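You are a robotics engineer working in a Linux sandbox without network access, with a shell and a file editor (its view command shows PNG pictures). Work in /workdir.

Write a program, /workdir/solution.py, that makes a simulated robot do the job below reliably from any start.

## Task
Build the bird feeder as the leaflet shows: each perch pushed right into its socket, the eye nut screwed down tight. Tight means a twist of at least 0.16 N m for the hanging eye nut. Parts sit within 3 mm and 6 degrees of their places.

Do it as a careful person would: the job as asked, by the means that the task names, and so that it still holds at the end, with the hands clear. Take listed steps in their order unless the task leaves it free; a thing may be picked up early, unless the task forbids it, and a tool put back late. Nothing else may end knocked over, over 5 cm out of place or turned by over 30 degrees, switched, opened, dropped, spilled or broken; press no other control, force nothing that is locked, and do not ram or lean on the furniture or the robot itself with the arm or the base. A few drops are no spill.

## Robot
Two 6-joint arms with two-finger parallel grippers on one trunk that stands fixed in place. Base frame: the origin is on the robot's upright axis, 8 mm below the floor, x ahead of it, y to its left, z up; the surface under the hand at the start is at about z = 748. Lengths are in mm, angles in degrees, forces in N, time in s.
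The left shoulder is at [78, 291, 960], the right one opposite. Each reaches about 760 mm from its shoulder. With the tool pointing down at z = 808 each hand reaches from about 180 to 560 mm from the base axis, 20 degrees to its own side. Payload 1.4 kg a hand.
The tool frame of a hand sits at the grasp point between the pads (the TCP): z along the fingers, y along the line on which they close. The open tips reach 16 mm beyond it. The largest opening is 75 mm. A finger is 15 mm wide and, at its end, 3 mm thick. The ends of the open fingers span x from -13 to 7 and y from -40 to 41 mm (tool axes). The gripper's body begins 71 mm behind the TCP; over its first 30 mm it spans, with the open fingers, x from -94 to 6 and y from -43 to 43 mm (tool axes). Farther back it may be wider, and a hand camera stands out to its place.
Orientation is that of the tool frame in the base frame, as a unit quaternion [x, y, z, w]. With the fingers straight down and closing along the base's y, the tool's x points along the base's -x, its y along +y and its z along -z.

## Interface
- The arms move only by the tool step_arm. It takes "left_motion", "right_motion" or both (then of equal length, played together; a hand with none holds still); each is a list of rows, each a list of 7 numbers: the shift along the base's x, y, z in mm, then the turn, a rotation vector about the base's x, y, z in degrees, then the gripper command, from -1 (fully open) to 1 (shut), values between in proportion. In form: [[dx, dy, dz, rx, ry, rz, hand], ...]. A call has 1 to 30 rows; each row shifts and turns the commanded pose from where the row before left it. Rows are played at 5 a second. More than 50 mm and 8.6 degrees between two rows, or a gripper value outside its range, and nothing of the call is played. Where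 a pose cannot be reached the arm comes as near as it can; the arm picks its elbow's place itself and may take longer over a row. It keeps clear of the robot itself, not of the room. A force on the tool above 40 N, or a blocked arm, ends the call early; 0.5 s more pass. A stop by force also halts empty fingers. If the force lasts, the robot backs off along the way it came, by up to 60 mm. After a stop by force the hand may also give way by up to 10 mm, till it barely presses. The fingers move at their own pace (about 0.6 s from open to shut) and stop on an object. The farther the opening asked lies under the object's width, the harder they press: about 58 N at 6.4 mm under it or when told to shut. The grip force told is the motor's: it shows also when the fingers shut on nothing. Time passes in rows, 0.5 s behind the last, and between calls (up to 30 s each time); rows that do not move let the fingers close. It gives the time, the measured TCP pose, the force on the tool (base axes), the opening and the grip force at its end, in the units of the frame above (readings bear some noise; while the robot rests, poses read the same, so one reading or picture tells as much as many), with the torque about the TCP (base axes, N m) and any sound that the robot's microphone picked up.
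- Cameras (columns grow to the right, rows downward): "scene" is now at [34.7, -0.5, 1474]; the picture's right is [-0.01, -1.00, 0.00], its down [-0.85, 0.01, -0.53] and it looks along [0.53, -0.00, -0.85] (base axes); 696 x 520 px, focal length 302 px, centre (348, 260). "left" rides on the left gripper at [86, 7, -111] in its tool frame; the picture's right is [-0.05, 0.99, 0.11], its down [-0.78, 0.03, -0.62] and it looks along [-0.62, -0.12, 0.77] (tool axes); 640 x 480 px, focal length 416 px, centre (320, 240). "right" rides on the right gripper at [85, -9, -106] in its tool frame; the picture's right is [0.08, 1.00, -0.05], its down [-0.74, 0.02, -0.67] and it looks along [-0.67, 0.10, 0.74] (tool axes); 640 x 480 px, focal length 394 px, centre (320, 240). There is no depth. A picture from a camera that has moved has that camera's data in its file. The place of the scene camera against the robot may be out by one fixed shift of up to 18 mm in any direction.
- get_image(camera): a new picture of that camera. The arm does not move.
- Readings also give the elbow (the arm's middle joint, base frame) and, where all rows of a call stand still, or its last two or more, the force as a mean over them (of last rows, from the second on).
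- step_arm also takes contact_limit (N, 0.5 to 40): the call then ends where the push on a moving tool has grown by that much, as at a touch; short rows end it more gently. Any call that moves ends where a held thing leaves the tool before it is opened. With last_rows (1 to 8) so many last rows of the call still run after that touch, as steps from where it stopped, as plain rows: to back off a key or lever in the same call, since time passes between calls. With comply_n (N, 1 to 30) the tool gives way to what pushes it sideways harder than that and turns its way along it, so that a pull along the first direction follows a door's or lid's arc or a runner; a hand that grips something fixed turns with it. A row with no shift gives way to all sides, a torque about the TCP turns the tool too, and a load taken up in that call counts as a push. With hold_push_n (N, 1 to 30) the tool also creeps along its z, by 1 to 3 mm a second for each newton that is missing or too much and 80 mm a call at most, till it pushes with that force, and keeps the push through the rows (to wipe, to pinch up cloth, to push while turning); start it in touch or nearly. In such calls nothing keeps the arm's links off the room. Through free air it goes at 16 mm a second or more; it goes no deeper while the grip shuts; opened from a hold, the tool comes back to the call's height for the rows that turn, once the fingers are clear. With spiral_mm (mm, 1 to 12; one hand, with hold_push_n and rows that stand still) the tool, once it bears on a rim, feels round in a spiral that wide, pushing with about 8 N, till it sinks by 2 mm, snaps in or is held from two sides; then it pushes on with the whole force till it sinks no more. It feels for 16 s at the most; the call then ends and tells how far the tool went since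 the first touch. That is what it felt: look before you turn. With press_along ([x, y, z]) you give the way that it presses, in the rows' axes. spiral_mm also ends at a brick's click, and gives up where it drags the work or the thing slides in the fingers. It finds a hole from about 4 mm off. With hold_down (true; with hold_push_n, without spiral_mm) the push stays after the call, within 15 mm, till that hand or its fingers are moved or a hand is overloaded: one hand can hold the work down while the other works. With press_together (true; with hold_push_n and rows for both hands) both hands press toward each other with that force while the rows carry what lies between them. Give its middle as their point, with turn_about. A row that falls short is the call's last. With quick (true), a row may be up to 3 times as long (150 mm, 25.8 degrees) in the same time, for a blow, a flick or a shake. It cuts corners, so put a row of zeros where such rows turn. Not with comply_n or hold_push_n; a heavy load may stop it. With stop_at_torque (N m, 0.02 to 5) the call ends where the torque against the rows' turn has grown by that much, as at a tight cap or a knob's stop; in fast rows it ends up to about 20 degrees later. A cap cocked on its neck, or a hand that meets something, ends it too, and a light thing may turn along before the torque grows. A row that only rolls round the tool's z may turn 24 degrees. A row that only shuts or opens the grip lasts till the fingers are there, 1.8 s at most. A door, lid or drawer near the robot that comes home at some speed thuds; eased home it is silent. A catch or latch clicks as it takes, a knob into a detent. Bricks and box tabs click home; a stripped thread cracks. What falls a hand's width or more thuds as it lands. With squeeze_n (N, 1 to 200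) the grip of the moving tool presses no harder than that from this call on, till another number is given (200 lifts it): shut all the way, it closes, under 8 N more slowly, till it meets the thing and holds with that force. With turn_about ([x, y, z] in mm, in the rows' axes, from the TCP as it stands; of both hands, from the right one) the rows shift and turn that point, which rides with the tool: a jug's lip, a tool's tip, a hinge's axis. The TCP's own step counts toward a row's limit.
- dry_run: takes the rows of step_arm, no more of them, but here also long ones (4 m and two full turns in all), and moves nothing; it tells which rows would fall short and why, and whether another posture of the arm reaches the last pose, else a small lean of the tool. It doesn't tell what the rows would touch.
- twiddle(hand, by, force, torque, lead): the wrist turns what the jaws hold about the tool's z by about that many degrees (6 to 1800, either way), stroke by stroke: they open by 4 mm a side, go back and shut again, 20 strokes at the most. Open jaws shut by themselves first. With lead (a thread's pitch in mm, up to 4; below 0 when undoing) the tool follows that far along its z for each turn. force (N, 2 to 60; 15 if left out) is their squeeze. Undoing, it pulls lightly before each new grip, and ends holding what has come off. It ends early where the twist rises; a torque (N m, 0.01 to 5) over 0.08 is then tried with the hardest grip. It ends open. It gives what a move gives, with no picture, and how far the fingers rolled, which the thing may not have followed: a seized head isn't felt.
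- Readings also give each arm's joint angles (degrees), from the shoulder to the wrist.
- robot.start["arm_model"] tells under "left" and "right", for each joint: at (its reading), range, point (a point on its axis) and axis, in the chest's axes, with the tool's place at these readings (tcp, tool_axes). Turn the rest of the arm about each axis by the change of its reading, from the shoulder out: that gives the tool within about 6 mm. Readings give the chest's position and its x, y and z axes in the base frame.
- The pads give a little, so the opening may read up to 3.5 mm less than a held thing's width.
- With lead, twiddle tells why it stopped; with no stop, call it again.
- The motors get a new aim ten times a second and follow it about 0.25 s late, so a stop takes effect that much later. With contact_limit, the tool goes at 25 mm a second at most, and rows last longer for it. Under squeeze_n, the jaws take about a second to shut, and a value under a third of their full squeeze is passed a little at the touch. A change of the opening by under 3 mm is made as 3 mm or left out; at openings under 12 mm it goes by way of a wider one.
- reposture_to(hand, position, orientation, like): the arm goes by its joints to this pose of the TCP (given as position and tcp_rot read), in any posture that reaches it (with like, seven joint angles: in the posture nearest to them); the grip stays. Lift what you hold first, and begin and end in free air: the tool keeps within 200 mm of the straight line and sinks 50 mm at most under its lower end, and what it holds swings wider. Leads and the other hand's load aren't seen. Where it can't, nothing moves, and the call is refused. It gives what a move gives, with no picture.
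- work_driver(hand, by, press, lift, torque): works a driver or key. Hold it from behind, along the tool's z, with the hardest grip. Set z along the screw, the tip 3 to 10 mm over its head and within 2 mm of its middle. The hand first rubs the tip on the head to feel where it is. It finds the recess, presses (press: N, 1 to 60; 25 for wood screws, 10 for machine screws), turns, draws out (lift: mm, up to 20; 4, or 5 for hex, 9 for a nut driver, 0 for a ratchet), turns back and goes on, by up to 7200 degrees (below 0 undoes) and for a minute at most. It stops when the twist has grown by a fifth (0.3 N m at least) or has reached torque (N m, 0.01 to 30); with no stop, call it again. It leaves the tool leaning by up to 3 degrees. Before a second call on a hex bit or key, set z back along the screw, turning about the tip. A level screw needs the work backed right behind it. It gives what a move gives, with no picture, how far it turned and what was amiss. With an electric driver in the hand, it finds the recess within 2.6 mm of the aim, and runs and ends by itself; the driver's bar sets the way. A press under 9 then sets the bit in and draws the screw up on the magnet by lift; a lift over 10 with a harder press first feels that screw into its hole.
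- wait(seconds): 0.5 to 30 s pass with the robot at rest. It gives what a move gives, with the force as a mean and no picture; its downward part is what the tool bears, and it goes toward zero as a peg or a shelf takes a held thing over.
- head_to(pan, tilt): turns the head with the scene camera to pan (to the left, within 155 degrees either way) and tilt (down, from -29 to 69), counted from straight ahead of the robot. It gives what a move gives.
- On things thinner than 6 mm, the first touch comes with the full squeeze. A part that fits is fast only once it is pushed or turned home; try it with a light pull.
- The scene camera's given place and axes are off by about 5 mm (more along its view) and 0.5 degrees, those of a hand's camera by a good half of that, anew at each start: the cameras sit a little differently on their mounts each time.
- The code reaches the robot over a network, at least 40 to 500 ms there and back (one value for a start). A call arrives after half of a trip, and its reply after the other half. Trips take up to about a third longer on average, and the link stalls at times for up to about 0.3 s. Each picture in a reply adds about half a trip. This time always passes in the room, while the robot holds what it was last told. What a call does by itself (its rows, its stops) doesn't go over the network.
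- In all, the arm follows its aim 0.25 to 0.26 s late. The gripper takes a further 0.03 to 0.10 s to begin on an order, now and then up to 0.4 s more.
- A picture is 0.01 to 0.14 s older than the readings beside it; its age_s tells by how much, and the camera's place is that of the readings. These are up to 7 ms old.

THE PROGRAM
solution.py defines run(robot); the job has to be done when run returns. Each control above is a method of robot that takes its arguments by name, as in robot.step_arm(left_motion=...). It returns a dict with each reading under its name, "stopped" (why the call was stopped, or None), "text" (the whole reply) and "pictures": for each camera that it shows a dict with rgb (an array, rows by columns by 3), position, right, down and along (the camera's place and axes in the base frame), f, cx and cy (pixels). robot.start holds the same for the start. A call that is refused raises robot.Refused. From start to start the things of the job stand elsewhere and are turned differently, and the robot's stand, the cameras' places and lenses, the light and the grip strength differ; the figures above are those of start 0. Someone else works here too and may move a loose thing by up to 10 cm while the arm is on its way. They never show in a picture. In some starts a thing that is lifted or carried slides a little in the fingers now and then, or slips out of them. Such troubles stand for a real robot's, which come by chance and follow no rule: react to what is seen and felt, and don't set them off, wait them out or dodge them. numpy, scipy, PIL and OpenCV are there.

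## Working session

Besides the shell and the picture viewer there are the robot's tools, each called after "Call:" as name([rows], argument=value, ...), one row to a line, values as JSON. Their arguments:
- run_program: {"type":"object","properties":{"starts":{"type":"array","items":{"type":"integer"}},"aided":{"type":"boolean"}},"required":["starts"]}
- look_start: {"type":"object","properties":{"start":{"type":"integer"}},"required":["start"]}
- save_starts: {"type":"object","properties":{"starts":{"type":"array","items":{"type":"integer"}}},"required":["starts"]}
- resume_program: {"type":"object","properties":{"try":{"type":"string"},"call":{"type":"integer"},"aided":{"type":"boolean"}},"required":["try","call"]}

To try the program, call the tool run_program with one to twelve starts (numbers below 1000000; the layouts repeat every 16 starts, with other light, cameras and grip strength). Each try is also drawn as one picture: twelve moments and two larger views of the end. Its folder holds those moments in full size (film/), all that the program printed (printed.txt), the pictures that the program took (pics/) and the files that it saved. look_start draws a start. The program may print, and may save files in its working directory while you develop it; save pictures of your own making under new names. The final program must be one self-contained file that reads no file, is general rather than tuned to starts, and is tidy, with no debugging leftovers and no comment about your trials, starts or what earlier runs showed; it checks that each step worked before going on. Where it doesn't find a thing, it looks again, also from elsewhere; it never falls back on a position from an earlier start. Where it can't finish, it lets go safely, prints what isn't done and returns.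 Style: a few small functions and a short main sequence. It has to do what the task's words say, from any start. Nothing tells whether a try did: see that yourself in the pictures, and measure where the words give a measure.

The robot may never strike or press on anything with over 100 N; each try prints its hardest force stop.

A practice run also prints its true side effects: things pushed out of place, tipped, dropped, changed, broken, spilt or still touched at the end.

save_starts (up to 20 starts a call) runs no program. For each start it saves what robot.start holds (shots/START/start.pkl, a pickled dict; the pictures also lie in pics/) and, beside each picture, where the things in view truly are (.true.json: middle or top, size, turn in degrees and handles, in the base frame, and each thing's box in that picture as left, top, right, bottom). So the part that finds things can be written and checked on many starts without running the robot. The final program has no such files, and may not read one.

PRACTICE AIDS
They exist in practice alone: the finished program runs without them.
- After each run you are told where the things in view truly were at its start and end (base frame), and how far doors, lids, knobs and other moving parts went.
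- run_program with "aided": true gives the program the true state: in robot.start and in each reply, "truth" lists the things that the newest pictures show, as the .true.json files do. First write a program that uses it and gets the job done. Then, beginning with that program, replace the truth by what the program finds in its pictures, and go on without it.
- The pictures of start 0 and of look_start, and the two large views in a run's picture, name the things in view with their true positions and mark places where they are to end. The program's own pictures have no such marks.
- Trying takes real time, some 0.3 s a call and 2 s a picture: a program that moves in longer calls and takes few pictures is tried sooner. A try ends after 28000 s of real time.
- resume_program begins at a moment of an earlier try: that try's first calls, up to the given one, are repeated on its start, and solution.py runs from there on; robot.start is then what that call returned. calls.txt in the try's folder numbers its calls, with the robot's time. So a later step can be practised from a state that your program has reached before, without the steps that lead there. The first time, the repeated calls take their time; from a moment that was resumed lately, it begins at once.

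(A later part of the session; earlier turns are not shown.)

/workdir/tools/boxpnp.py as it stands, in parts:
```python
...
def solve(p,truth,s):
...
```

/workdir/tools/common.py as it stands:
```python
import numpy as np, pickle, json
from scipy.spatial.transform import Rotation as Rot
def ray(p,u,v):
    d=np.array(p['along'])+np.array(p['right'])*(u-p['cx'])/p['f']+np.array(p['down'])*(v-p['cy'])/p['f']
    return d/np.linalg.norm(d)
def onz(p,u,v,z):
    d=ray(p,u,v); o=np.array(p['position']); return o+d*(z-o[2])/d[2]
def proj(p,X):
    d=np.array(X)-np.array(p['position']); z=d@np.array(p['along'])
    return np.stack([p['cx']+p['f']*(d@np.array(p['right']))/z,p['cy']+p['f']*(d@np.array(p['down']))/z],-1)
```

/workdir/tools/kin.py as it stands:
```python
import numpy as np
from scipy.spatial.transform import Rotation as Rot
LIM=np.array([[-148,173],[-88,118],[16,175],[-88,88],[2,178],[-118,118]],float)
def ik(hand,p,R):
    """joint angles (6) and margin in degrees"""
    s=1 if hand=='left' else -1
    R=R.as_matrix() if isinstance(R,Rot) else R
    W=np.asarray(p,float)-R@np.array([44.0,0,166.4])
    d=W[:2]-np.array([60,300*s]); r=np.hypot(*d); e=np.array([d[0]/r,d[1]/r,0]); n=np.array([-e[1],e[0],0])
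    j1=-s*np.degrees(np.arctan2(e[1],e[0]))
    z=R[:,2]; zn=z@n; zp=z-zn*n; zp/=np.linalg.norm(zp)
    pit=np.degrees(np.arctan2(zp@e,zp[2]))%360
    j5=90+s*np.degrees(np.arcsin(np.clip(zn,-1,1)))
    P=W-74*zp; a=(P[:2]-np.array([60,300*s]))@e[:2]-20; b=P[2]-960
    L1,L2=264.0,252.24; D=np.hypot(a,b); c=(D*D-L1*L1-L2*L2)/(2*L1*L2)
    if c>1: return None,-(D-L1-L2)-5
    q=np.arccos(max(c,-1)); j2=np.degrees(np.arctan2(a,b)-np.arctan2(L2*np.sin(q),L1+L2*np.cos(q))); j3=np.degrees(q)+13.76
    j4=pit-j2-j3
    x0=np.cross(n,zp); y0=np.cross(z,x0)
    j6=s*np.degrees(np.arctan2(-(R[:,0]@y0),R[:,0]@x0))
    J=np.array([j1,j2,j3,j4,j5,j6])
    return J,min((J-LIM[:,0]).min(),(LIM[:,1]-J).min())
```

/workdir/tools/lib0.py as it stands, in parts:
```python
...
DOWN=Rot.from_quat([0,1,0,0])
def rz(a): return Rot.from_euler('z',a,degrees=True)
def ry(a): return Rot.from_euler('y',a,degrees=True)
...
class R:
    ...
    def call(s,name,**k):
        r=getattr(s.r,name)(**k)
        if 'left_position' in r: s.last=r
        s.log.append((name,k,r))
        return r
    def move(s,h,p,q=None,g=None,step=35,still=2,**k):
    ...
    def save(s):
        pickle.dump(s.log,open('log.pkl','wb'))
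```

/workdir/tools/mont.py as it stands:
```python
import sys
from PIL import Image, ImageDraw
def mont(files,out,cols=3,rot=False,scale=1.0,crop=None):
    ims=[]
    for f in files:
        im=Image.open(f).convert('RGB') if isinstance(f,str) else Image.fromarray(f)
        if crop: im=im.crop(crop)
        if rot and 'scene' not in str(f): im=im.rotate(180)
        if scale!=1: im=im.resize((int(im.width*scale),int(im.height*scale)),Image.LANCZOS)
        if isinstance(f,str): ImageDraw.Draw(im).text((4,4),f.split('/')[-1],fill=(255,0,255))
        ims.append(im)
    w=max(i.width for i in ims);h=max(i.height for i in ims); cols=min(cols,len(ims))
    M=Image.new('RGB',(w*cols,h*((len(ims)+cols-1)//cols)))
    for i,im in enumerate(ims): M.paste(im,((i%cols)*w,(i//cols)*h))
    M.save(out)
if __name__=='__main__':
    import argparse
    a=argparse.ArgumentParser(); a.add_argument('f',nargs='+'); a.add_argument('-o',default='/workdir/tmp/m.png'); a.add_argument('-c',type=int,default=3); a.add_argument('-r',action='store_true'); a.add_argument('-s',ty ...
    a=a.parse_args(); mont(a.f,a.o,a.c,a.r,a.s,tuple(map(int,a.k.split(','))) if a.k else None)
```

```bash
cd /workdir; python - <<'E'
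import sys; sys.path.insert(0,'tools')
from boxpnp import *
for s in range(16):
    d=pickle.load(open(f'shots/{s}/start.pkl','rb'))
    S=[t for t in json.load(open(f'shots/{s}/pics/000_scene.true.json'))['things'] if t['name']=='feeder base'][0]['size'][2]/247
    for h in ('scene','left','right'):
        p=d['pictures'][h]; tr=json.load(open(f'shots/{s}/pics/000_{h}.true.json'))['things']
        x,ni,nt=solve(p,tr,S)
        if ni<11: continue
        if h=='scene': print(s,h,x.round(1),ni,nt); continue
        P=np.array(d[h+'_position']); dR=Rot.from_rotvec(x[3:],degrees=True); dt=dR.apply(P-p['position'])+p['position']+x[:3]-P
        print(s,h,'   tcp',dt.round(1),'rot',x[3:].round(1),ni,nt)
E
```

```text
0 scene [ -8.2 -10.8 -11.7   1.1  -0.3   0.3] 37 40
0 left    tcp [ 0.1  7.  -1.5] rot [-1.7 -0.5  2.2] 18 23
0 right    tcp [ 1.7  6.3 -3. ] rot [-0.9 -2.8 -2.6] 14 16
1 scene [ 27.6 -34.7   7.5   3.3   2.6  -0.2] 33 40
1 left    tcp [ 4.9 -2.8 -0.8] rot [-0.3 -0.   0.2] 18 28
1 right    tcp [ 2.   3.2 -5.7] rot [-1.8 -0.9  3.2] 28 32
2 scene [  2.7  -0.3 -17.5   0.8   0.3  -0. ] 39 40
2 left    tcp [-1.3  9.3  1.7] rot [0.1 1.7 2.9] 25 36
2 right    tcp [ 16.7 -97.1  92.9] rot [ 7.7 16.5  7.9] 13 24
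3 scene [ 1.3 -0.2 -0.7  1.   0.6 -0.3] 40 48
3 left    tcp [  4.1 -10.   -4.3] rot [ 3.5 -0.7 -0.4] 11 16
3 right    tcp [-1.  -4.2  3.2] rot [-3.7 -4.2  3.6] 17 20
4 scene [ 3.1 -5.6 -6.8  0.6  0.   0.4] 44 48
4 left    tcp [ 2.7  2.2 -1.5] rot [-1.6 -0.2  5.2] 13 20
4 right    tcp [-2.8  0.3 -4.3] rot [-1.5 -1.2  0.9] 12 16
5 scene [  1.7 -15.3 -25.4  -0.1  -0.5   0. ] 38 44
5 left    tcp [-3.6 -2.1  2.7] rot [ 0.8 -0.  -0.5] 21 31
5 right    tcp [84.6  9.8 93.8] rot [-1.1 23.2 -3.4] 12 32
6 scene [  4.3  -3.  -14.3   0.8  -0.9   0.1] 26 36
6 left    tcp [-11.4  -0.6  -2.8] rot [ 2.8 -0.7 -2.1] 17 27
6 right    tcp [-3.5  7.5 -1.5] rot [ 0.5 -1.3 -0.8] 29 43
7 scene [  7.9  -4.8 -15.9  -0.6  -0.1   0.2] 34 36
7 left    tcp [ 5.9  8.7 -6.6] rot [ 1.1  1.3 -2.3] 16 23
7 right    tcp [-3.2  0.9 -0.9] rot [-0.8 -0.8  2.1] 33 39
8 scene [ 0.6  0.8 -9.8  0.1 -0.5  0.6] 43 44
8 left    tcp [-0.7 -7.2  1.4] rot [-1.3 -4.8  1.6] 12 20
8 right    tcp [ -1.8 -11.   -1. ] rot [-0.4 -2.1 -2.6] 20 24
9 scene [-7.6 -2.2 -8.9  0.5  0.3  0.2] 46 48
9 right    tcp [  1.7 -14.1   3.4] rot [-2.8 -2.3 -0.7] 18 20
10 scene [ -0.9 -15.9 -12.5   0.2  -0.2  -0. ] 38 40
10 left    tcp [5.1 6.5 2.8] rot [1.  4.4 0.7] 33 43
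10 right    tcp [  3.7   2.  -10. ] rot [ 2.9 -1.1  2.3] 21 24
11 scene [17.2 -5.5 -7.2  1.3  0.   0.3] 43 48
11 left    tcp [ 0.9 -3.1 -2. ] rot [ 1.1 -1.5  5.8] 18 20
11 right    tcp [ 3.   2.3 -6.4] rot [-0.2 -0.7 -7.8] 21 27
12 scene [10.1 -3.  -6.3  0.9 -0.   0.6] 47 48
12 left    tcp [-1.3 -1.1  2.1] rot [-0.5 -0.6  0.1] 12 16
12 right    tcp [ 5.9  7.7 -7. ] rot [2.2 0.4 1.4] 16 20
13 scene [  3.8 -10.8  -9.4   0.1  -0.   -0.2] 41 44
13 left    tcp [-2.2  8.   2.3] rot [-0.7  1.1 -1.4] 19 27
13 right    tcp [-5.2  2.  -4.8] rot [-0.9 -3.7  4.8] 26 32
14 scene [  7.9 -19.6  -9.2   0.6   0.   -0.2] 45 48
14 left    tcp [ 2.   0.4 -3. ] rot [ 2.4 -0.3 -2.2] 14 19
15 scene [-3.6  7.8  0.6 -0.1  0.7  0.4] 43 48
15 left    tcp [-0.9  3.6 -7.1] rot [ 1.  -2.1 -3. ] 23 27
```

```bash
cd /workdir; python - <<'E'
from PIL import Image
M=Image.new('RGB',(2*696,4*280))
for i in range(8):
    im=Image.open(f'/workdir/shots/{8+i}/pics/000_scene.png').crop((0,120,696,400))
    M.paste(im,((i%2)*696,(i//2)*280))
M.save('/workdir/tmp/m1.png')
E
sed -i 's/^        print(h,.cmd.*$/        s.note(h,"cmd",p.round(1),"err",(s.pos(h)-p).round(1),(s.rot(h)*q.inv()).as_rotvec(degrees=True).round(1),"F",r[h+"_contact_force"],r["stopped"])/' tools/lib0.py
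cat >> tools/lib0.py <<'E'
    def note(s,*a):
        print(*a,file=open('notes.txt','a'))
E
cat tools/lib0.py tools/kin.py > solution.py; cat >> solution.py <<'E'
def run(robot):
    s=R(robot)
    z0=748
    def look(h,T,yaw,pitch,dist,z,home):
        q=rz(yaw)*ry(-pitch)*DOWN
        p=np.array([T[0],T[1],z0+z])-rz(yaw).apply([dist,0,0])
        if ik(h,p,q)[1]<2: s.note('skip',T,ik(h,p,q)); return
        s.move(h,p+[0,0,90],q); s.move(h,p,q); s.call('get_image',camera=h); s.move(h,p+[0,0,90],q)
    L='left';Rr='right'
    s.move(L,[400,350,920])
    look(L,[348,401],55,40,15,55,0)
    look(L,[483,235],-10,48,35,70,0)
    look(L,[538,329],0,48,35,75,0)
    look(L,[490,419],30,48,35,75,0)
    s.move(L,[400,250,900])
    look(L,[528,56],-45,45,45,55,0)
    s.move(L,[330,350,950],ry(-20)*DOWN)
    s.move(Rr,[450,-280,900],ry(-20)*DOWN)
    look(Rr,[435,-279],0,45,45,65,0)
    look(Rr,[607,-241],-15,47,10,45,0)
    look(Rr,[601,-124],45,47,0,42,0)
    look(Rr,[601,-124],10,15,0,42,0)
    look(Rr,[471,-128],60,40,0,45,0)
    s.move(Rr,[440,-50,950],rz(40)*ry(-50)*DOWN)
    s.move(Rr,[528,56,1060]-rz(40).apply([30,0,0]),rz(40)*ry(-70)*DOWN)
    s.move(Rr,[528,56,1035]-rz(40).apply([-10,0,0]),rz(40)*ry(-70)*DOWN); s.call('get_image',camera=Rr)
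    s.save()
E
```

```text
(no output)
```

View /workdir/tmp/m1.png

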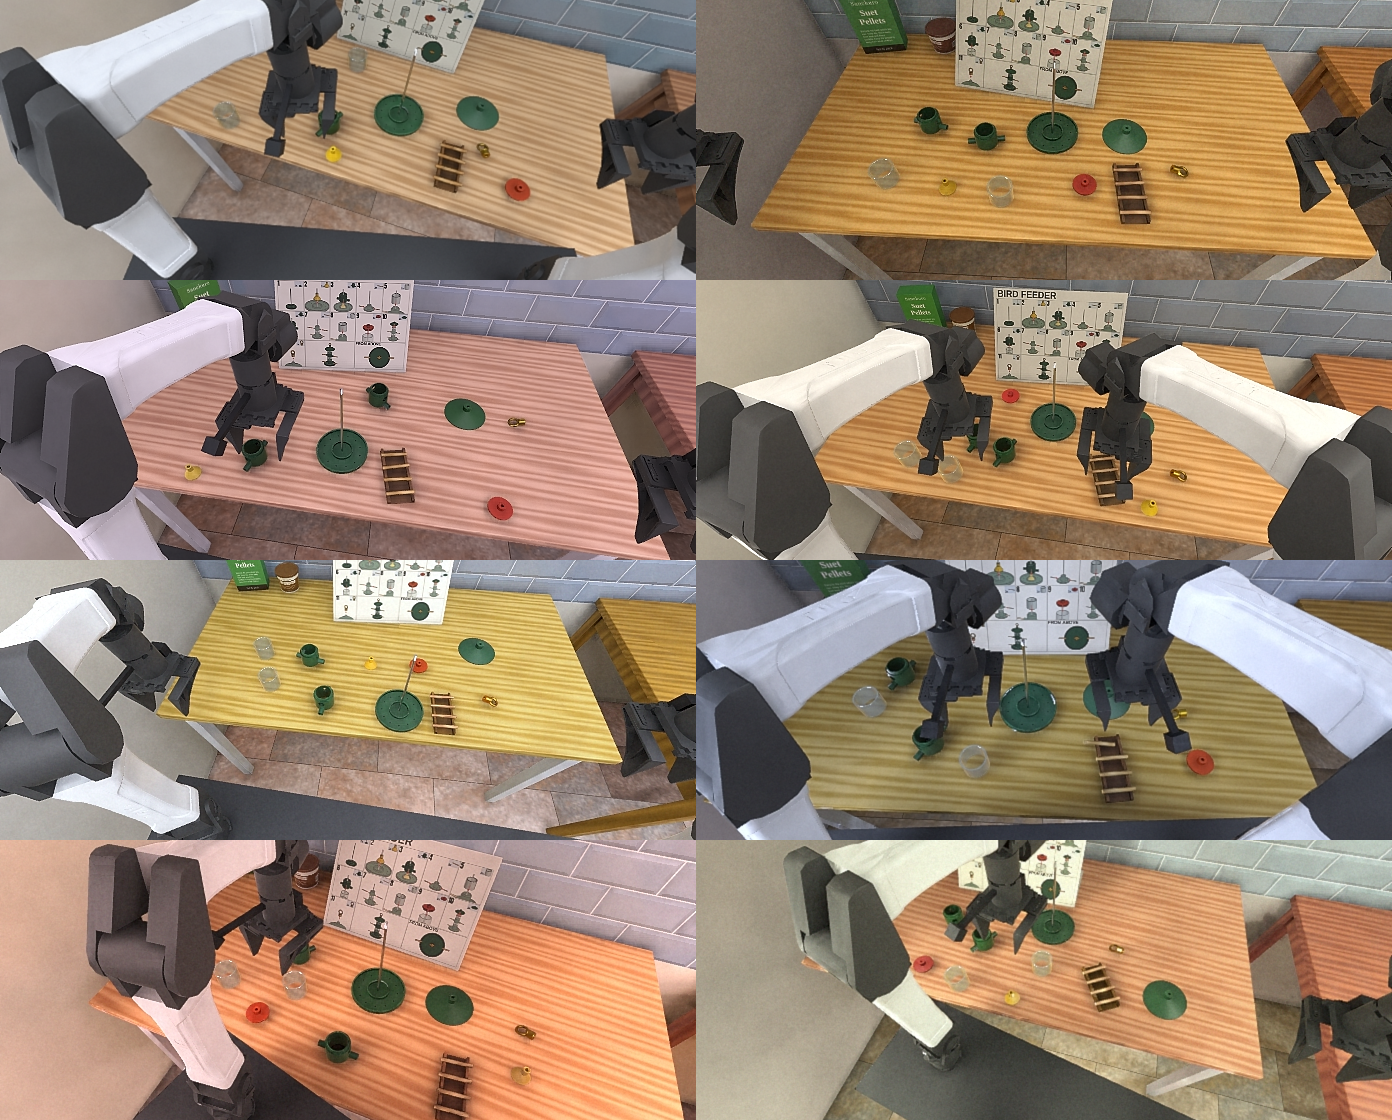

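Call:
run_program(starts=[3])

```text
start 3: the program ran to its end; ended at 65 s after 44 calls; force stops 0; side effects: none; picture: runs/008_start3/film.png
truly, at the start (base frame, mm): feeder base middle [528.0, 56.0, 877.0], turned 102.0 degrees; seed cone middle [348.0, 401.0, 766.0], turned 148.0 degrees; port ring middle [538.0, 329.0, 778.0], turned 7.0 degrees; wooden perch middle [415.0, -125.0, 763.0], turned -93.0 degrees; wooden perch middle [452.0, -127.0, 763.0], turned 87.0 degrees; seed tube middle [483.0, 235.0, 774.0], turned 26.0 degrees; port ring middle [490.0, 419.0, 778.0], turned 49.0 degrees; wooden perch middle [489.0, -129.0, 763.0], turned -93.0 degrees; wooden perch middle [527.0, -131.0, 763.0], turned -91.0 degrees; seed tube middle [445.0, 526.0, 774.0], turned -17.0 degrees; tube lid middle [607.0, -241.0, 760.0], turned -165.0 degrees; rain roof middle [435.0, -279.0, 767.0], turned 172.0 degrees; hanging eye nut middle [601.0, -124.0, 756.0], turned -21.0 degrees; perch rest middle [471.0, -128.0, 755.0], turned -93.0 degrees
truly, at the end (base frame, mm): feeder base middle [528.0, 56.0, 877.0], turned 102.0 degrees; seed cone middle [348.0, 401.0, 766.0], turned 148.0 degrees; port ring middle [538.0, 329.0, 778.0], turned 7.0 degrees; wooden perch middle [415.0, -125.0, 763.0], turned -93.0 degrees; wooden perch middle [452.0, -127.0, 763.0], turned 87.0 degrees; seed tube middle [483.0, 235.0, 774.0], turned 26.0 degrees; port ring middle [490.0, 419.0, 778.0], turned 49.0 degrees; wooden perch middle [489.0, -129.0, 763.0], turned -93.0 degrees; wooden perch middle [527.0, -131.0, 763.0], turned -91.0 degrees; tube lid middle [607.0, -241.0, 760.0], turned -165.0 degrees; rain roof middle [435.0, -279.0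, 767.0], turned 172.0 degrees; hanging eye nut middle [601.0, -124.0, 756.0], turned -21.0 degrees; perch rest middle [471.0, -128.0, 755.0], turned -93.0 degrees; leaflet middle [832.0, 17.0, 880.0], turned -78.0 degrees
```

```bash
cd /workdir; grep skip runs/008_start3/notes.txt; python tools/mont.py -r -k 140,0,500,280 -s 1.4 -c 4 $(ls runs/008_start3/pics/*.png | grep -v 000_ | grep -v scene); ls runs/008_start3/pics/*.png | xargs -n1 basename | tr '\n' ' '
```

```text
skip [601, -124] (None, np.float64(-23.228030025349653))
000_left.png 000_right.png 000_scene.png 005_left.png 010_left.png 014_left.png 019_left.png 026_left.png 034_right.png 039_right.png 044_right.png 049_right.png 055_right.png 
```

View /workdir/tmp/m.png

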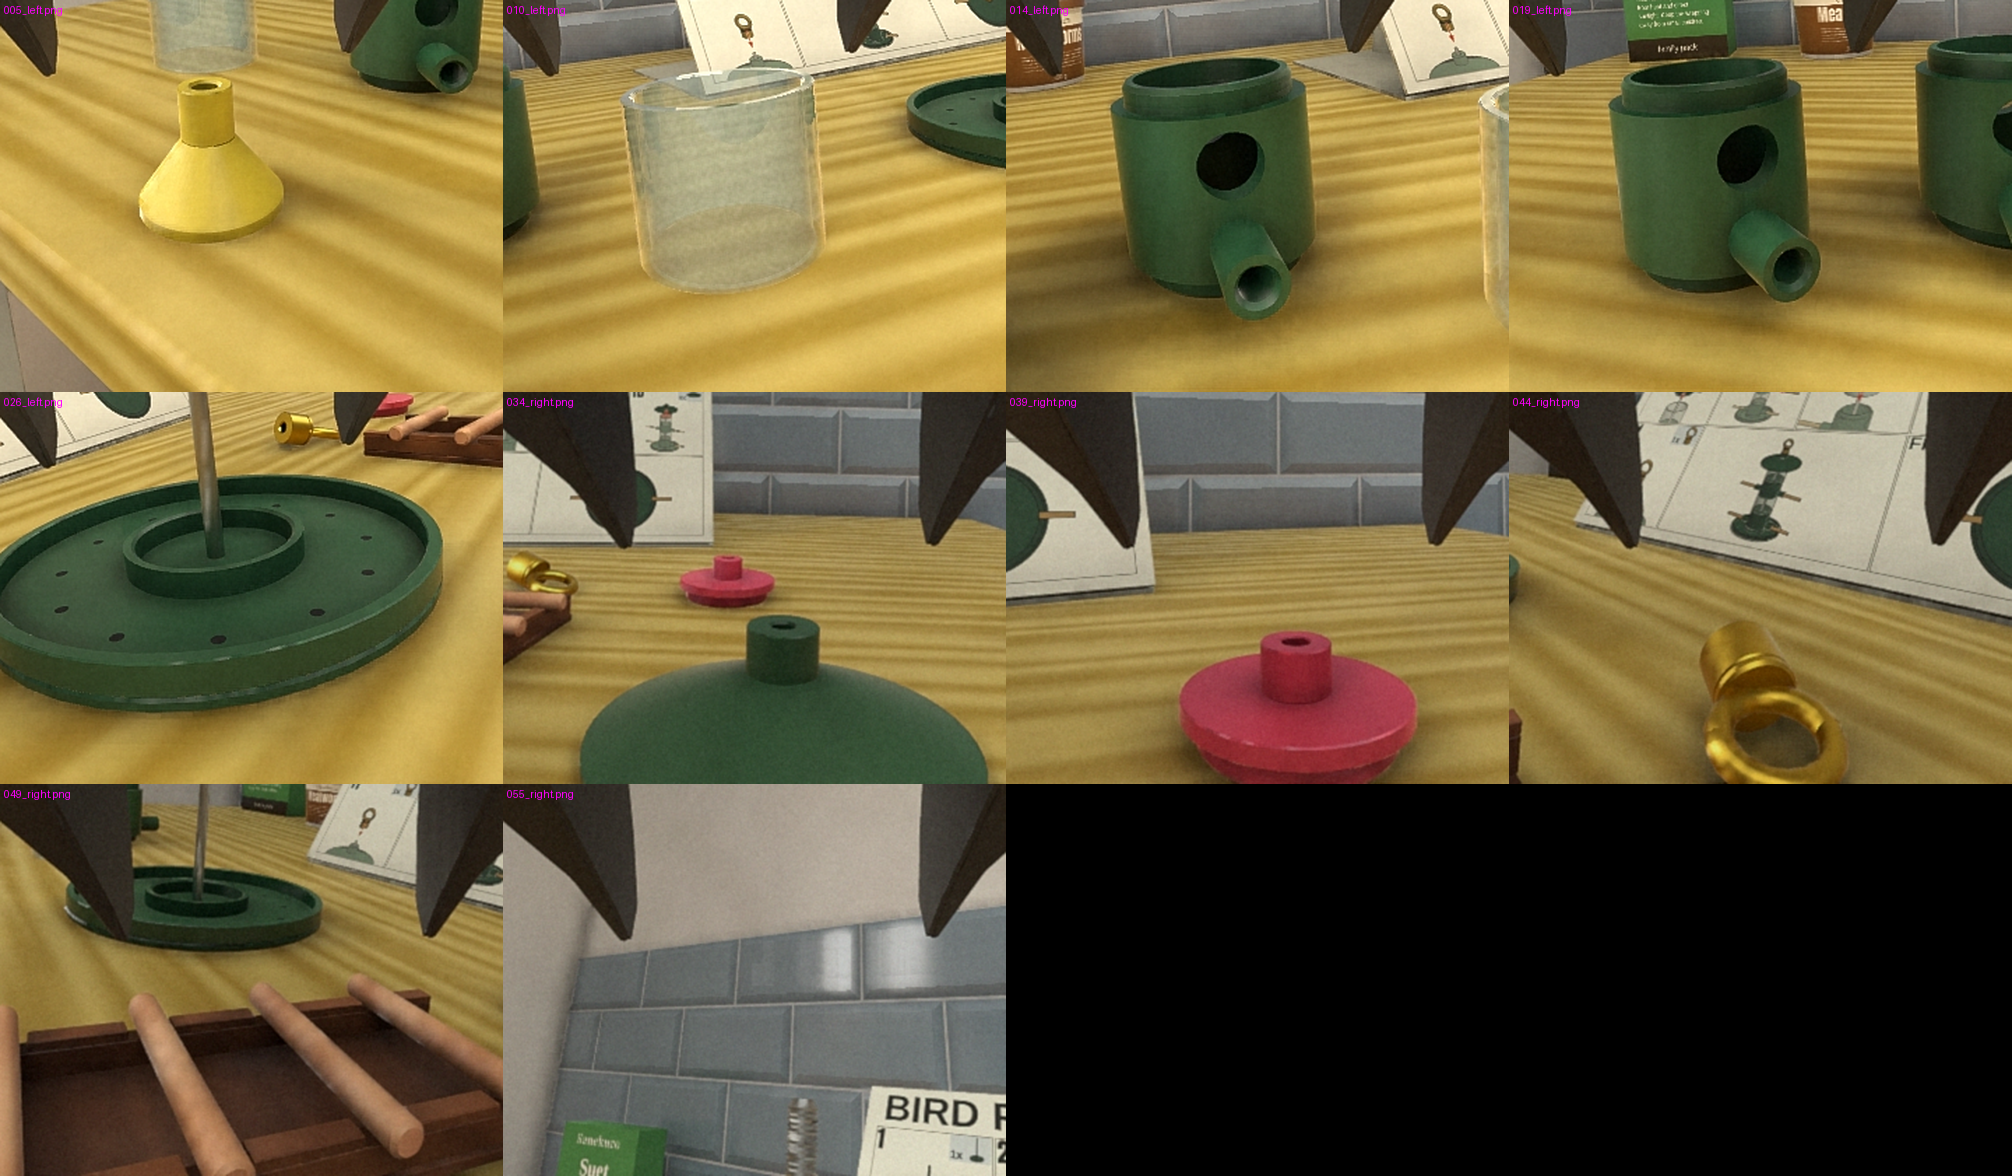

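```bash
cd /workdir; cat > tools/vis.py <<'E'
import numpy as np, cv2
from scipy.spatial.transform import Rotation as Rot
def pose(t=(0,0,0),w=(0,0,0)):
    T=np.eye(4); T[:3,:3]=Rot.from_rotvec(w,degrees=True).as_matrix(); T[:3,3]=t; return T
def app(T,X): return X@T[:3,:3].T+T[:3,3]
class Solid:
    def __init__(s,prof,T=None):
        s.p=np.array(prof,float); s.T=np.eye(4) if T is None else T; s.prep()
    def prep(s):
        s.lo=s.p[:,1].min()-1; s.R=s.p[:,0].max(); s.hi=s.p[:,1].max()+1
        m=np.zeros((int((s.hi-s.lo)*4)+2,int(s.R*4)+6),np.uint8)
        cv2.fillPoly(m,[np.round((s.p-[0,s.lo])*4).astype(np.int32)],1)
        s.mask=cv2.erode(m,np.ones((3,3),np.uint8))
    def hides(s,X,c):
        Ti=np.linalg.inv(s.T); X=app(Ti,X); c=app(Ti,c); d=c-X; L=np.linalg.norm(d,axis=1); d/=L[:,None]
        a=(d[:,:2]**2).sum(1)+1e-9; b=(X[:,:2]*d[:,:2]).sum(1); q=b*b-a*((X[:,:2]**2).sum(1)-s.R**2); rt=np.sqrt(np.maximum(q,0))
        dz=np.where(abs(d[:,2])<1e-6,1e-6,d[:,2]); z0=(s.lo-X[:,2])/dz; z1=(s.hi-X[:,2])/dz
        t0=np.max([(-b-rt)/a,np.minimum(z0,z1),0*a+.3],0); t1=np.min([(-b+rt)/a,np.maximum(z0,z1),L],0)
        out=np.zeros(len(X),bool); k=np.nonzero((q>0)&(t1>t0))[0]
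        t=t0[k,None]+(t1-t0)[k,None]*np.linspace(0,1,60)**1.5
        P=X[k,None]+t[...,None]*d[k,None]
        i=np.clip((P[...,2]-s.lo)*4+.5,0,s.mask.shape[0]-1).astype(int); j=np.minimum(np.hypot(P[...,0],P[...,1])*4+.5,s.mask.shape[1]-1).astype(int)
        out[k]=s.mask[i,j].any(1); return out
    def edges(s,c,step):
        """rows: vertex a, vertex b, weight of b, phi, contour flag, outward sign"""
        c=app(np.linalg.inv(s.T),c); rho=np.hypot(c[0],c[1]); pc=np.arctan2(c[1],c[0]); p=s.p; K=len(p)
        e=np.roll(p,-1,0)-p; ln=np.linalg.norm(e,axis=1); n=np.c_[e[:,1],-e[:,0]]/ln[:,None]; rows=[];N=[];Tg=[]
        for i in range(K):
            r,z=p[i]; j=(i+1)%K
            if r>0:
                ph=np.linspace(0,2*np.pi,max(12,int(2*np.pi*r/step)),endpoint=False)
                f0,f1=(m[0]*(rho*np.cos(ph-pc)-r)+m[1]*(c[2]-z)>0 for m in(n[i-1],n[i]))
                convex=e[i-1,0]*e[i,1]-e[i-1,1]*e[i,0]>0
                con=(f0!=f1)&convex; k=con|(f0&f1&(n[i-1]@n[i]<.8)); ph=ph[k]; m=n[i-1]+n[i]
                rows.append(np.c_[0*ph+i,0*ph+i,0*ph,ph,con[k]]); N.append(np.c_[m[0]*np.cos(ph),m[0]*np.sin(ph),0*ph+m[1]]); Tg.append(np.c_[-np.sin(ph),np.cos(ph),0*ph])
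            if n[i,0]>.05:
                k=(r-n[i,1]/n[i,0]*(c[2]-z))/rho
                if abs(k)<1:
                    m=int(ln[i]/step+.7); w=(np.arange(m)+.5)/max(m,1)
                    for ph in(pc+np.arccos(k),pc-np.arccos(k)):
                        rows.append(np.c_[0*w+i,0*w+j,w,0*w+ph,0*w+1]); N.append(np.tile([n[i,0]*np.cos(ph),n[i,0]*np.sin(ph),n[i,1]],(m,1))); Tg.append(np.tile([e[i,0]*np.cos(ph),e[i,0]*np.sin(ph),e[i,1]]/ln[i],(m,1)))
        rows=np.vstack(rows); R=s.T[:3,:3]
        return rows,s.points(rows),np.vstack(Tg)@R.T,np.vstack(N)@R.T
    def points(s,rows):
        q=s.p[rows[:,0].astype(int)]*(1-rows[:,2:3])+s.p[rows[:,1].astype(int)]*rows[:,2:3]
        return app(s.T,np.c_[q[:,0]*np.cos(rows[:,3]),q[:,0]*np.sin(rows[:,3]),q[:,1]])
def camT(p):
    T=np.eye(4); T[:3,:3]=Rot.from_matrix(np.array([p['right'],p['down'],p['along']]).T).as_matrix(); T[:3,3]=p['position']; return T
def project(p,C,X):
    Y=app(np.linalg.inv(C),X); return Y[...,:2]/np.maximum(Y[...,2:],1e-3)*p['f']+[p['cx']-.5,p['cy']-.5]
def feat(rgb):
    L=np.log(cv2.GaussianBlur(rgb.astype(np.float32),(0,0),.7)+12)
    return np.dstack([L[...,1]*.6,(L[...,1]-L[...,0])*1.5,(L[...,1]-L[...,2])*1.0])
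def search(F,u,n,rng):
    k=np.arange(-rng-1,rng+1.1,.5); t=np.c_[-n[:,1],n[:,0]]; pr=0
    for o in(-1.5,0,1.5):
        q=(u[:,None]+k[None,:,None]*n[:,None]+o*t[:,None]).astype(np.float32)
        pr=pr+cv2.remap(F,q[...,0],q[...,1],cv2.INTER_LINEAR,borderMode=cv2.BORDER_REPLICATE)/3
    g=np.linalg.norm(pr[:,2:]-pr[:,:-2],axis=2); k=k[1:-1]
    pk=(g[:,1:-1]>=g[:,:-2])&(g[:,1:-1]>g[:,2:]); sc=pk*np.minimum(g[:,1:-1],.12)*np.exp(-.5*(k[1:-1]/(.7*rng))**2)
    i=sc.argmax(1); a=np.arange(len(u)); g0,g1,g2=g[a,i],g[a,i+1],g[a,i+2]
    return k[i+1]+.25*(g0-g2)/np.minimum(g0-2*g1+g2,-1e-9),g1*pk[a,i]
def circle(R,r,n=10): a=np.arange(n)*2*np.pi/n; return np.c_[R+r*np.cos(a),r*np.sin(a)]
SOCK=[(0,28),(7,27.6),(7,48),(5,48),(4,46),(4,30),(0,30)]
def shapes():
  return {
 'feeder base':[Solid([(0,0),(68,0),(70,3),(70,13),(67,13),(67,5),(28.5,5),(28.5,12),(25.5,12),(25.5,5),(3,5),(3,247),(0,247)])],
 'seed cone':[Solid([(3.5,0),(19,0),(19,2.5),(7,21),(6.5,35),(3.5,35)])],
 'port ring':[Solid([(22,0),(24,0),(25,1.5),(25,7),(28.5,7),(28.5,51),(25,51),(25,56.5),(24,58),(22,58)]),Solid(SOCK,pose((0,0,16),(0,90,0))),Solid(SOCK,pose((0,0,16),(0,-90,0)))],
 'seed tube':[Solid([(25.5,0),(28.5,0),(28.5,50),(25.5,50)])],
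 'tube lid':[Solid([(3.5,0),(24,0),(25,1.5),(25,7),(28,7),(28,11),(8,13),(8,24),(3.5,24)])],
 'rain roof':[Solid([(3.5,20),(57,0),(59,0),(59,2),(9,23),(9,36),(3.5,36)])],
 'wooden perch':[Solid([(0,-35),(3,-35),(4,-33.5),(4,33.5),(3,35),(0,35)],pose(w=(0,90,0)))],
 'hanging eye nut':[Solid([(3,0),(10,0),(10,15),(0,15),(0,12),(3,12)]),Solid(circle(13,3.2),pose((0,0,28),(90,0,0)))]}
def gripper_mask(rgb):
    im=cv2.GaussianBlur(rgb,(0,0),1.5).astype(float); m=(im.max(2)<125)&(im[...,1]<im[...,0]*1.12+3)&(im[...,0]<im[...,1]*1.45+5)
    m=cv2.morphologyEx(m.astype(np.uint8),cv2.MORPH_OPEN,np.ones((5,5))); n,l=cv2.connectedComponents(m)
    m=np.isin(l,[k for k in np.unique(l[330:]) if k>0]); m[:140]=0; m[380:]=1
    return cv2.dilate(m.astype(np.uint8),np.ones((9,9)))>0
def measure(p,F,C,bodies,rng,px=5,hide=None,contour_only=False):
    """bodies: list of (solids, T with scale). yields per body and solid the matched edge points"""
    out=[]; H,W=F.shape[:2]; loc=[app(np.linalg.inv(T),C[:3,3]) for S,T in bodies]
    for b,(S,T) in enumerate(bodies):
        Y=app(np.linalg.inv(C),T[:3,3])
        if Y[2]<40 or (abs(Y[:2])/Y[2]*p['f']>[W/2+150,H/2+150]).any(): continue
        for si,so in enumerate(S):
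            rows,Xl,Tg,N=so.edges(loc[b],px*np.linalg.norm(loc[b])/p['f'])
            X=app(T,Xl); u=project(p,C,X); k=(u>4).all(1)&(u<[W-5,H-5]).all(1)
            if contour_only: k&=rows[:,4]>0
            if hide is not None: k[k]=~hide[u[k,1].astype(int),u[k,0].astype(int)]
            for b2,(S2,T2) in enumerate(bodies):
                for s2 in S2:
                    if k.any(): k[k]=~s2.hides(app(np.linalg.inv(T2),X[k]),loc[b2])
            if not k.any(): continue
            rows,X,u=rows[k],X[k],u[k]; t=project(p,C,X+.1*Tg[k]@T[:3,:3].T)-u; t/=np.linalg.norm(t,axis=1)[:,None]+1e-9; n=np.c_[-t[:,1],t[:,0]]
            d,st=search(F,u,n,rng); Y=app(np.linalg.inv(C),X)
            g=(np.c_[n,-(n*Y[:,:2]).sum(1)/Y[:,2]]*p['f']/Y[:,2:])@C[:3,:3].T
            out.append(dict(b=b,si=si,rows=rows,X=X,u=u,n=n,d=d,st=st,g=g))
    return out
E
cat > tools/ba.py <<'E'
import sys,pickle; sys.path.insert(0,'/workdir/tools')
from vis import *
def load(run):
    L=pickle.load(open(f'/workdir/runs/{run}/log.pkl','rb')); out=[]
    for n,k,r in L:
        if n=='step_arm': last=r
        if n=='get_image' and k['camera']!='scene':
            h=k['camera']; p=r['pictures'][h]; T=np.eye(4); T[:3,:3]=Rot.from_quat(last[h+'_tcp_rot']).as_matrix(); T[:3,3]=last[h+'_position']
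            out.append(dict(h=h,p=p,C0=camT(p),C=camT(p),tool=T,J=np.delete(last[h+'_joint angles'],2),force=last.get(h+'_mean force'),F=feat(p['rgb']).astype(np.float32),hide=gripper_mask(p['rgb'])))
    return out
def things(start):
    import json; seen={}
    for c in('scene','left','right'):
        for t in json.load(open(f'/workdir/shots/{start}/pics/000_{c}.true.json'))['things']: seen[t['name'],tuple(t['centre'])]=t
    base=[t for t in seen.values() if t['name']=='feeder base'][0]; s=base['size'][2]/247; z0=base['foot_top_z'][0]; out=[]
    for t in seen.values():
        if t['name'] in('perch rest','leaflet','hanging eye nut','mealworms pot') or 'suet' in t['name']: continue
        T=pose([*t['centre'][:2],t['centre'][2] if 'perch' in t['name'] else z0],(0,0,t['yaw'])); T[:3,:3]*=s; out.append((t['name'],T))
    return out
def sil(p,C,S,T,im):
    a=np.linspace(0,2*np.pi,30)
    for so in S:
        for i in range(len(so.p)):
            X=np.vstack([np.c_[r*np.cos(a),r*np.sin(a),0*a+z] for r,z in(so.p[i-1],so.p[i])])
            if X[:,2].max()>100: continue
            X=app(T@so.T,X)
            if app(np.linalg.inv(C),X)[:,2].min()>20: cv2.fillConvexPoly(im,cv2.convexHull(project(p,C,X).clip(-3000,3000).astype(np.int32)),1)
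def twist(C,x): return pose(C[:3,3]+x[:3],x[3:])@pose(-C[:3,3])@C
def init(v,SH,th):
    im=v['p']['rgb'].astype(float)+8; gr=np.log(im[...,1]/im[...,0]); obs=((gr>.25)|(gr<-.9)).astype(np.float32)-.5; obs[v['hide']]=0; obs=np.pad(obs,60); best=(-1e9,)
    for roll in range(-8,9,2):
        C=v['C0']@pose(w=(0,0,roll)); m=np.zeros((600,760),np.float32); p=dict(v['p']); p['cx']+=60;p['cy']+=60
        for n,T in th:
            if n in('feeder base','port ring','rain roof','tube lid'): sil(p,C,SH[n],T,m)
        r=cv2.matchTemplate(np.pad(obs[::2,::2],30),m[::2,::2],cv2.TM_CCORR); j,i=np.unravel_index(r.argmax(),r.shape)
        if r.max()>best[0]: best=(r.max(),C@pose(w=np.degrees([(j-30)*2/p['f'],-(i-30)*2/p['f'],0])))
    v['C']=best[1]
def wts(m,rng): return (m['st']>.02)*np.minimum(m['st']/.06,1)/(1+(m['d']/(.25*rng))**2)
def fitcam(v,SH,th,rngs=(14,14,10,7,5,3,2,2)):
    for rng in rngs:
        M=measure(v['p'],v['F'],v['C'],[(SH[n],T) for n,T in th],rng,hide=v['hide'],contour_only=rng>4)
        if not M: v['n']=0;v['in']=0;return
        J=np.vstack([-np.c_[m['g'],np.cross(m['X']-v['C'][:3,3],m['g'])*np.pi/180] for m in M]); d=np.concatenate([m['d'] for m in M]); w=np.concatenate([wts(m,rng) for m in M])
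        A=J.T@(J*w[:,None]); x=np.linalg.solve(A+np.diag([.01]*3+[.3]*3)*rng**2,J.T@(w*d)); v['C']=twist(v['C'],x)
    v['n']=len(d); v['in']=np.mean((abs(d)<1)&(w>0)); v['M']=M; v['A']=A
def draw(v):
    im=v['p']['rgb'].copy(); im=cv2.resize(im,None,fx=2,fy=2,interpolation=cv2.INTER_CUBIC)
    for m in v['M']:
        for u,d,st in zip(m['u'],m['d'],m['st']): cv2.circle(im,tuple((u*2+1).astype(int)),1,(0,255,255) if abs(d)<1 and st>.02 else (255,0,255),-1)
    return im
if __name__=='__main__':
    SH=shapes(); th=things(3); V=load('007_start3')+load('005_start3')+load('008_start3')
    for i,v in enumerate(V):
        init(v,SH,th); fitcam(v,SH,th); print(i,v['n'],round(v['in'],2),end='; ')
    pickle.dump(V,open('/workdir/tmp/V3.pkl','wb'))
E
time python tools/ba.py
```

```text
0 915 0.8; 1 401 0.82; 2 839 0.8; 3 893 0.76; 4 498 0.55; 5 922 0.75; 6 377 0.79; 7 883 0.73; 8 789 0.76; 9 782 0.73; 10 936 0.75; 11 888 0.64; 12 914 0.75; 13 857 0.72; 14 758 0.78; 15 942 0.76; 16 911 0.79; 17 533 0.79; 18 855 0.72; 19 969 0.75; 20 884 0.8; 21 1126 0.74; 22 458 0.76; 23 883 0.64; 24 615 0.67; 25 392 0.83; 26 732 0.75; 27 820 0.51; 28 709 0.41; 29 502 0.75; 30 886 0.68; 31 776 0.65; 32 792 0.62; 33 396 0.65; 34 454 0.57; 35 216 0.65; 36 776 0.51; 37 748 0.68; 38 780 0.47; 39 515 0.62; 40 594 0.68; 41 101 0.78; 42 791 0.65; 43 565 0.78; 44 183 0.22; 45 712 0.7; 46 652 0.76; 47 699 0.73; 48 773 0.56; 49 461 0.36; 50 135 0.6; 51 164 0.78; 52 524 0.49; 53 526 0.55; 54 551 0.37; 55 0 0; 56 425 0.27; 57 826 0.6; 58 640 0.72; 59 492 0.3; 60 1152 0.55; 61 480 0.42; 62 165 0.41; 63 87 0.53; 64 631 0.7; 65 0 0; 
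real	0m21.920s
user	0m20.506s
sys	0m1.429s
```

```bash
cd /workdir; cat > tools/ba2.py <<'E'
from ba import *
import scipy.sparse as sp
V=pickle.load(open('/workdir/tmp/V3.pkl','rb')); SH=shapes(); th=things(3); th0=[(n,T.copy()) for n,T in th]
V=[v for v in V if v['n']>120]
# parameter ties: equal numbers in one shape stay equal
names={}
def pid(key): return names.setdefault(key,len(names))
idx={}
for n,S in SH.items():
    for si,so in enumerate(S):
        idx[n,si]=np.array([[pid((n,min(si,1),a,v[a])) for a in(0,1)] for v in so.p])
SZ=pid(('sockz',0,0,16)); K1={h:pid(('k1',h,0,0)) for h in('left','right')}; BI=pid(('bias',0,0,0)); P0=np.array([k[3] for k in names],float); P=P0.copy()
sig=np.array([.02 if (k[3]==0 and k[0] not in('k1','bias')) or (k[0],k[2],k[3]) in[('feeder base',1,247),('seed cone',1,35),('port ring',1,58),('seed tube',1,50),('tube lid',1,24),('rain roof',1,36)] else 1.5 for k in names]); sig=np.maximum(sig,.2*(P0>0))
nP=len(P); nO=4*len(th); N=nP+nO+6*len(V)
for it,rng in enumerate([5,5,4,4,3,3,3,2,2,2,2,2]):
    H=np.zeros((N,N)); b=np.zeros(N); tot=0;inl=0
    for vi,v in enumerate(V):
        M=measure(v['p'],v['F'],v['C'],[(SH[n],T) for n,T in th],rng,hide=v['hide']); v['M']=M
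        for m in M:
            n,T=th[m['b']]; so=SH[n][m['si']]; J=np.zeros((len(m['d']),nP+10)); g=m['g']; gl=g@(T@so.T)[:3,:3]; r=m['rows']; a=np.arange(len(g))
            gr=gl[:,0]*np.cos(r[:,3])+gl[:,1]*np.sin(r[:,3])
            for col,w in((0,1-r[:,2]),(1,r[:,2])):
                I=idx[n,m['si']][r[:,col].astype(int)]; np.add.at(J,(a,I[:,0]),gr*w); np.add.at(J,(a,I[:,1]),gl[:,2]*w)
            if n=='port ring' and m['si']: J[:,SZ]=g@T[:3,2]
            q=(m['u']-[319.5,239.5]); J[:,K1[v['h']]]=(q*m['n']).sum(1)*(q**2).sum(1)/v['p']['f']**2*.01
            J[:,nP:nP+3]=g; J[:,nP+3]=np.cross(m['X']-T[:3,3],g)[:,2]*np.pi/180
            J[:,nP+4:]=-np.c_[g,np.cross(m['X']-v['C'][:3,3],g)*np.pi/180]
            d=m['d']-J[:,K1[v['h']]]*P[K1[v['h']]]
            w=wts(m,rng)*.3; I=np.r_[np.arange(nP),nP+4*m['b']+np.arange(4),nP+nO+6*vi+np.arange(6)]
            H[np.ix_(I,I)]+=J.T@(J*w[:,None]); b[I]+=J.T@(w*d); tot+=len(d); inl+=(abs(d)<.7).sum()
    H[np.arange(nP),np.arange(nP)]+=1/sig**2; b[:nP]+=(P0-P)/sig**2
    for i,((n,T),(_,T0)) in enumerate(zip(th,th0)):
        I=nP+4*i+np.arange(4); w=1/np.array([.3,.3,.5 if 'perch' in n else .03,.4])**2; H[I,I]+=w
        b[I]+=w*np.r_[T0[:3,3]-T[:3,3],np.degrees(np.arctan2(np.cross(T[:3,0],T0[:3,0])[2],T[:3,0]@T0[:3,0]))]
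    I=np.arange(nP+nO,N); H[I,I]+=.05
    x=np.linalg.solve(H,b); P+=x[:nP]
    for (n,si),I in idx.items(): SH[n][si].p=P[I]*(P0[I]!=0); SH[n][si].prep()
    for so in SH['port ring'][1:]: so.T[2,3]=P[SZ]
    th=[(n,twist(T,np.r_[x[nP+4*i:nP+4*i+3],0,0,x[nP+4*i+3]])) for i,(n,T) in enumerate(th)]
    for vi,v in enumerate(V): I=nP+nO+6*vi+np.arange(6); v['C']=twist(v['C'],x[I]); v['A']=H[np.ix_(I,I)]; v['in']=np.mean(np.concatenate([abs(m['d'])<1 for m in v['M']]))
    print(it,tot,round(inl/tot,3),end='; ')
print()
for n,S in SH.items():
    if 'nut' not in n:
        for so in S[:2]: print(n,[tuple(x) for x in so.p.round(1).tolist()])
print('sockz',P[SZ],'k1%',P[K1['left']],P[K1['right']])
for (n,T),(_,T0) in zip(th,th0): print(n,(T[:3,3]-T0[:3,3]).round(1),end='; ')
pickle.dump((V,SH,th),open('/workdir/tmp/V3b.pkl','wb'))
from mont import mont
mont([draw(v)[:600,250:1000][::-1,::-1].copy() for v in [V[i] for i in(-9,-8,-7,-5,-4,-3)]],'/workdir/tmp/m.png',3,scale=.85)
E
cd tools; time python ba2.py
```

```text
0 41476 0.492; 1 41892 0.598; 2 42599 0.649; 3 42579 0.665; 4 42503 0.69; 5 42411 0.699; 6 42271 0.706; 7 42224 0.725; 8 42228 0.731; 9 42212 0.732; 10 42163 0.737; 11 42184 0.738; 
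feeder base [(0.0, 0.0), (67.5, 0.0), (69.5, 1.1), (69.5, 11.0), (65.8, 11.0), (65.8, 4.3), (28.7, 4.3), (28.7, 10.8), (25.1, 10.8), (25.1, 4.3), (2.8, 4.3), (2.8, 247.0), (0.0, 247.0)]
seed cone [(3.3, -0.0), (20.0, -0.0), (20.0, 1.8), (6.9, 19.9), (7.4, 34.8), (3.3, 34.8)]
port ring [(21.7, 0.0), (23.8, 0.0), (25.0, 1.4), (25.0, 6.4), (28.7, 6.4), (28.7, 50.7), (25.0, 50.7), (25.0, 56.0), (23.8, 57.9), (21.7, 57.9)]
port ring [(0.0, 28.0), (7.2, 28.1), (7.2, 47.8), (5.3, 47.8), (4.0, 46.4), (4.0, 30.4), (0.0, 30.4)]
seed tube [(25.4, 0.0), (29.1, 0.0), (29.1, 49.6), (25.4, 49.6)]
tube lid [(2.9, 0.0), (22.1, 0.0), (24.6, 1.5), (24.6, 7.0), (28.6, 7.0), (28.6, 11.1), (8.7, 12.4), (8.7, 23.8), (2.9, 23.8)]
rain roof [(3.1, 20.0), (57.0, 0.0), (59.4, 0.0), (59.4, 2.1), (11.0, 21.8), (11.0, 35.7), (3.1, 35.7)]
wooden perch [(0.0, -35.1), (3.1, -35.1), (4.2, -33.3), (4.2, 33.3), (3.1, 35.1), (0.0, 35.1)]
sockz 15.627062790698039 k1% 0.04810615652950801 0.02697755319367091
feeder base [-0.4  0.2 -0. ]; seed cone [-0.3 -0.2 -0. ]; port ring [-0.4  0.2 -0. ]; wooden perch [-0.4  0.1  0.1]; wooden perch [-0.  -0.   0.2]; seed tube [ 0.3 -0.   0. ]; port ring [0.3 0.  0. ]; wooden perch [ 0.4 -0.1  0.2]; wooden perch [ 0.  -0.1  0.1]; seed tube [0.3 0.1 0. ]; tube lid [-0.  0. -0.]; rain roof [ 0.1 -0.2  0. ]; 
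real	0m24.860s
user	0m45.283s
sys	0m0.918s
```

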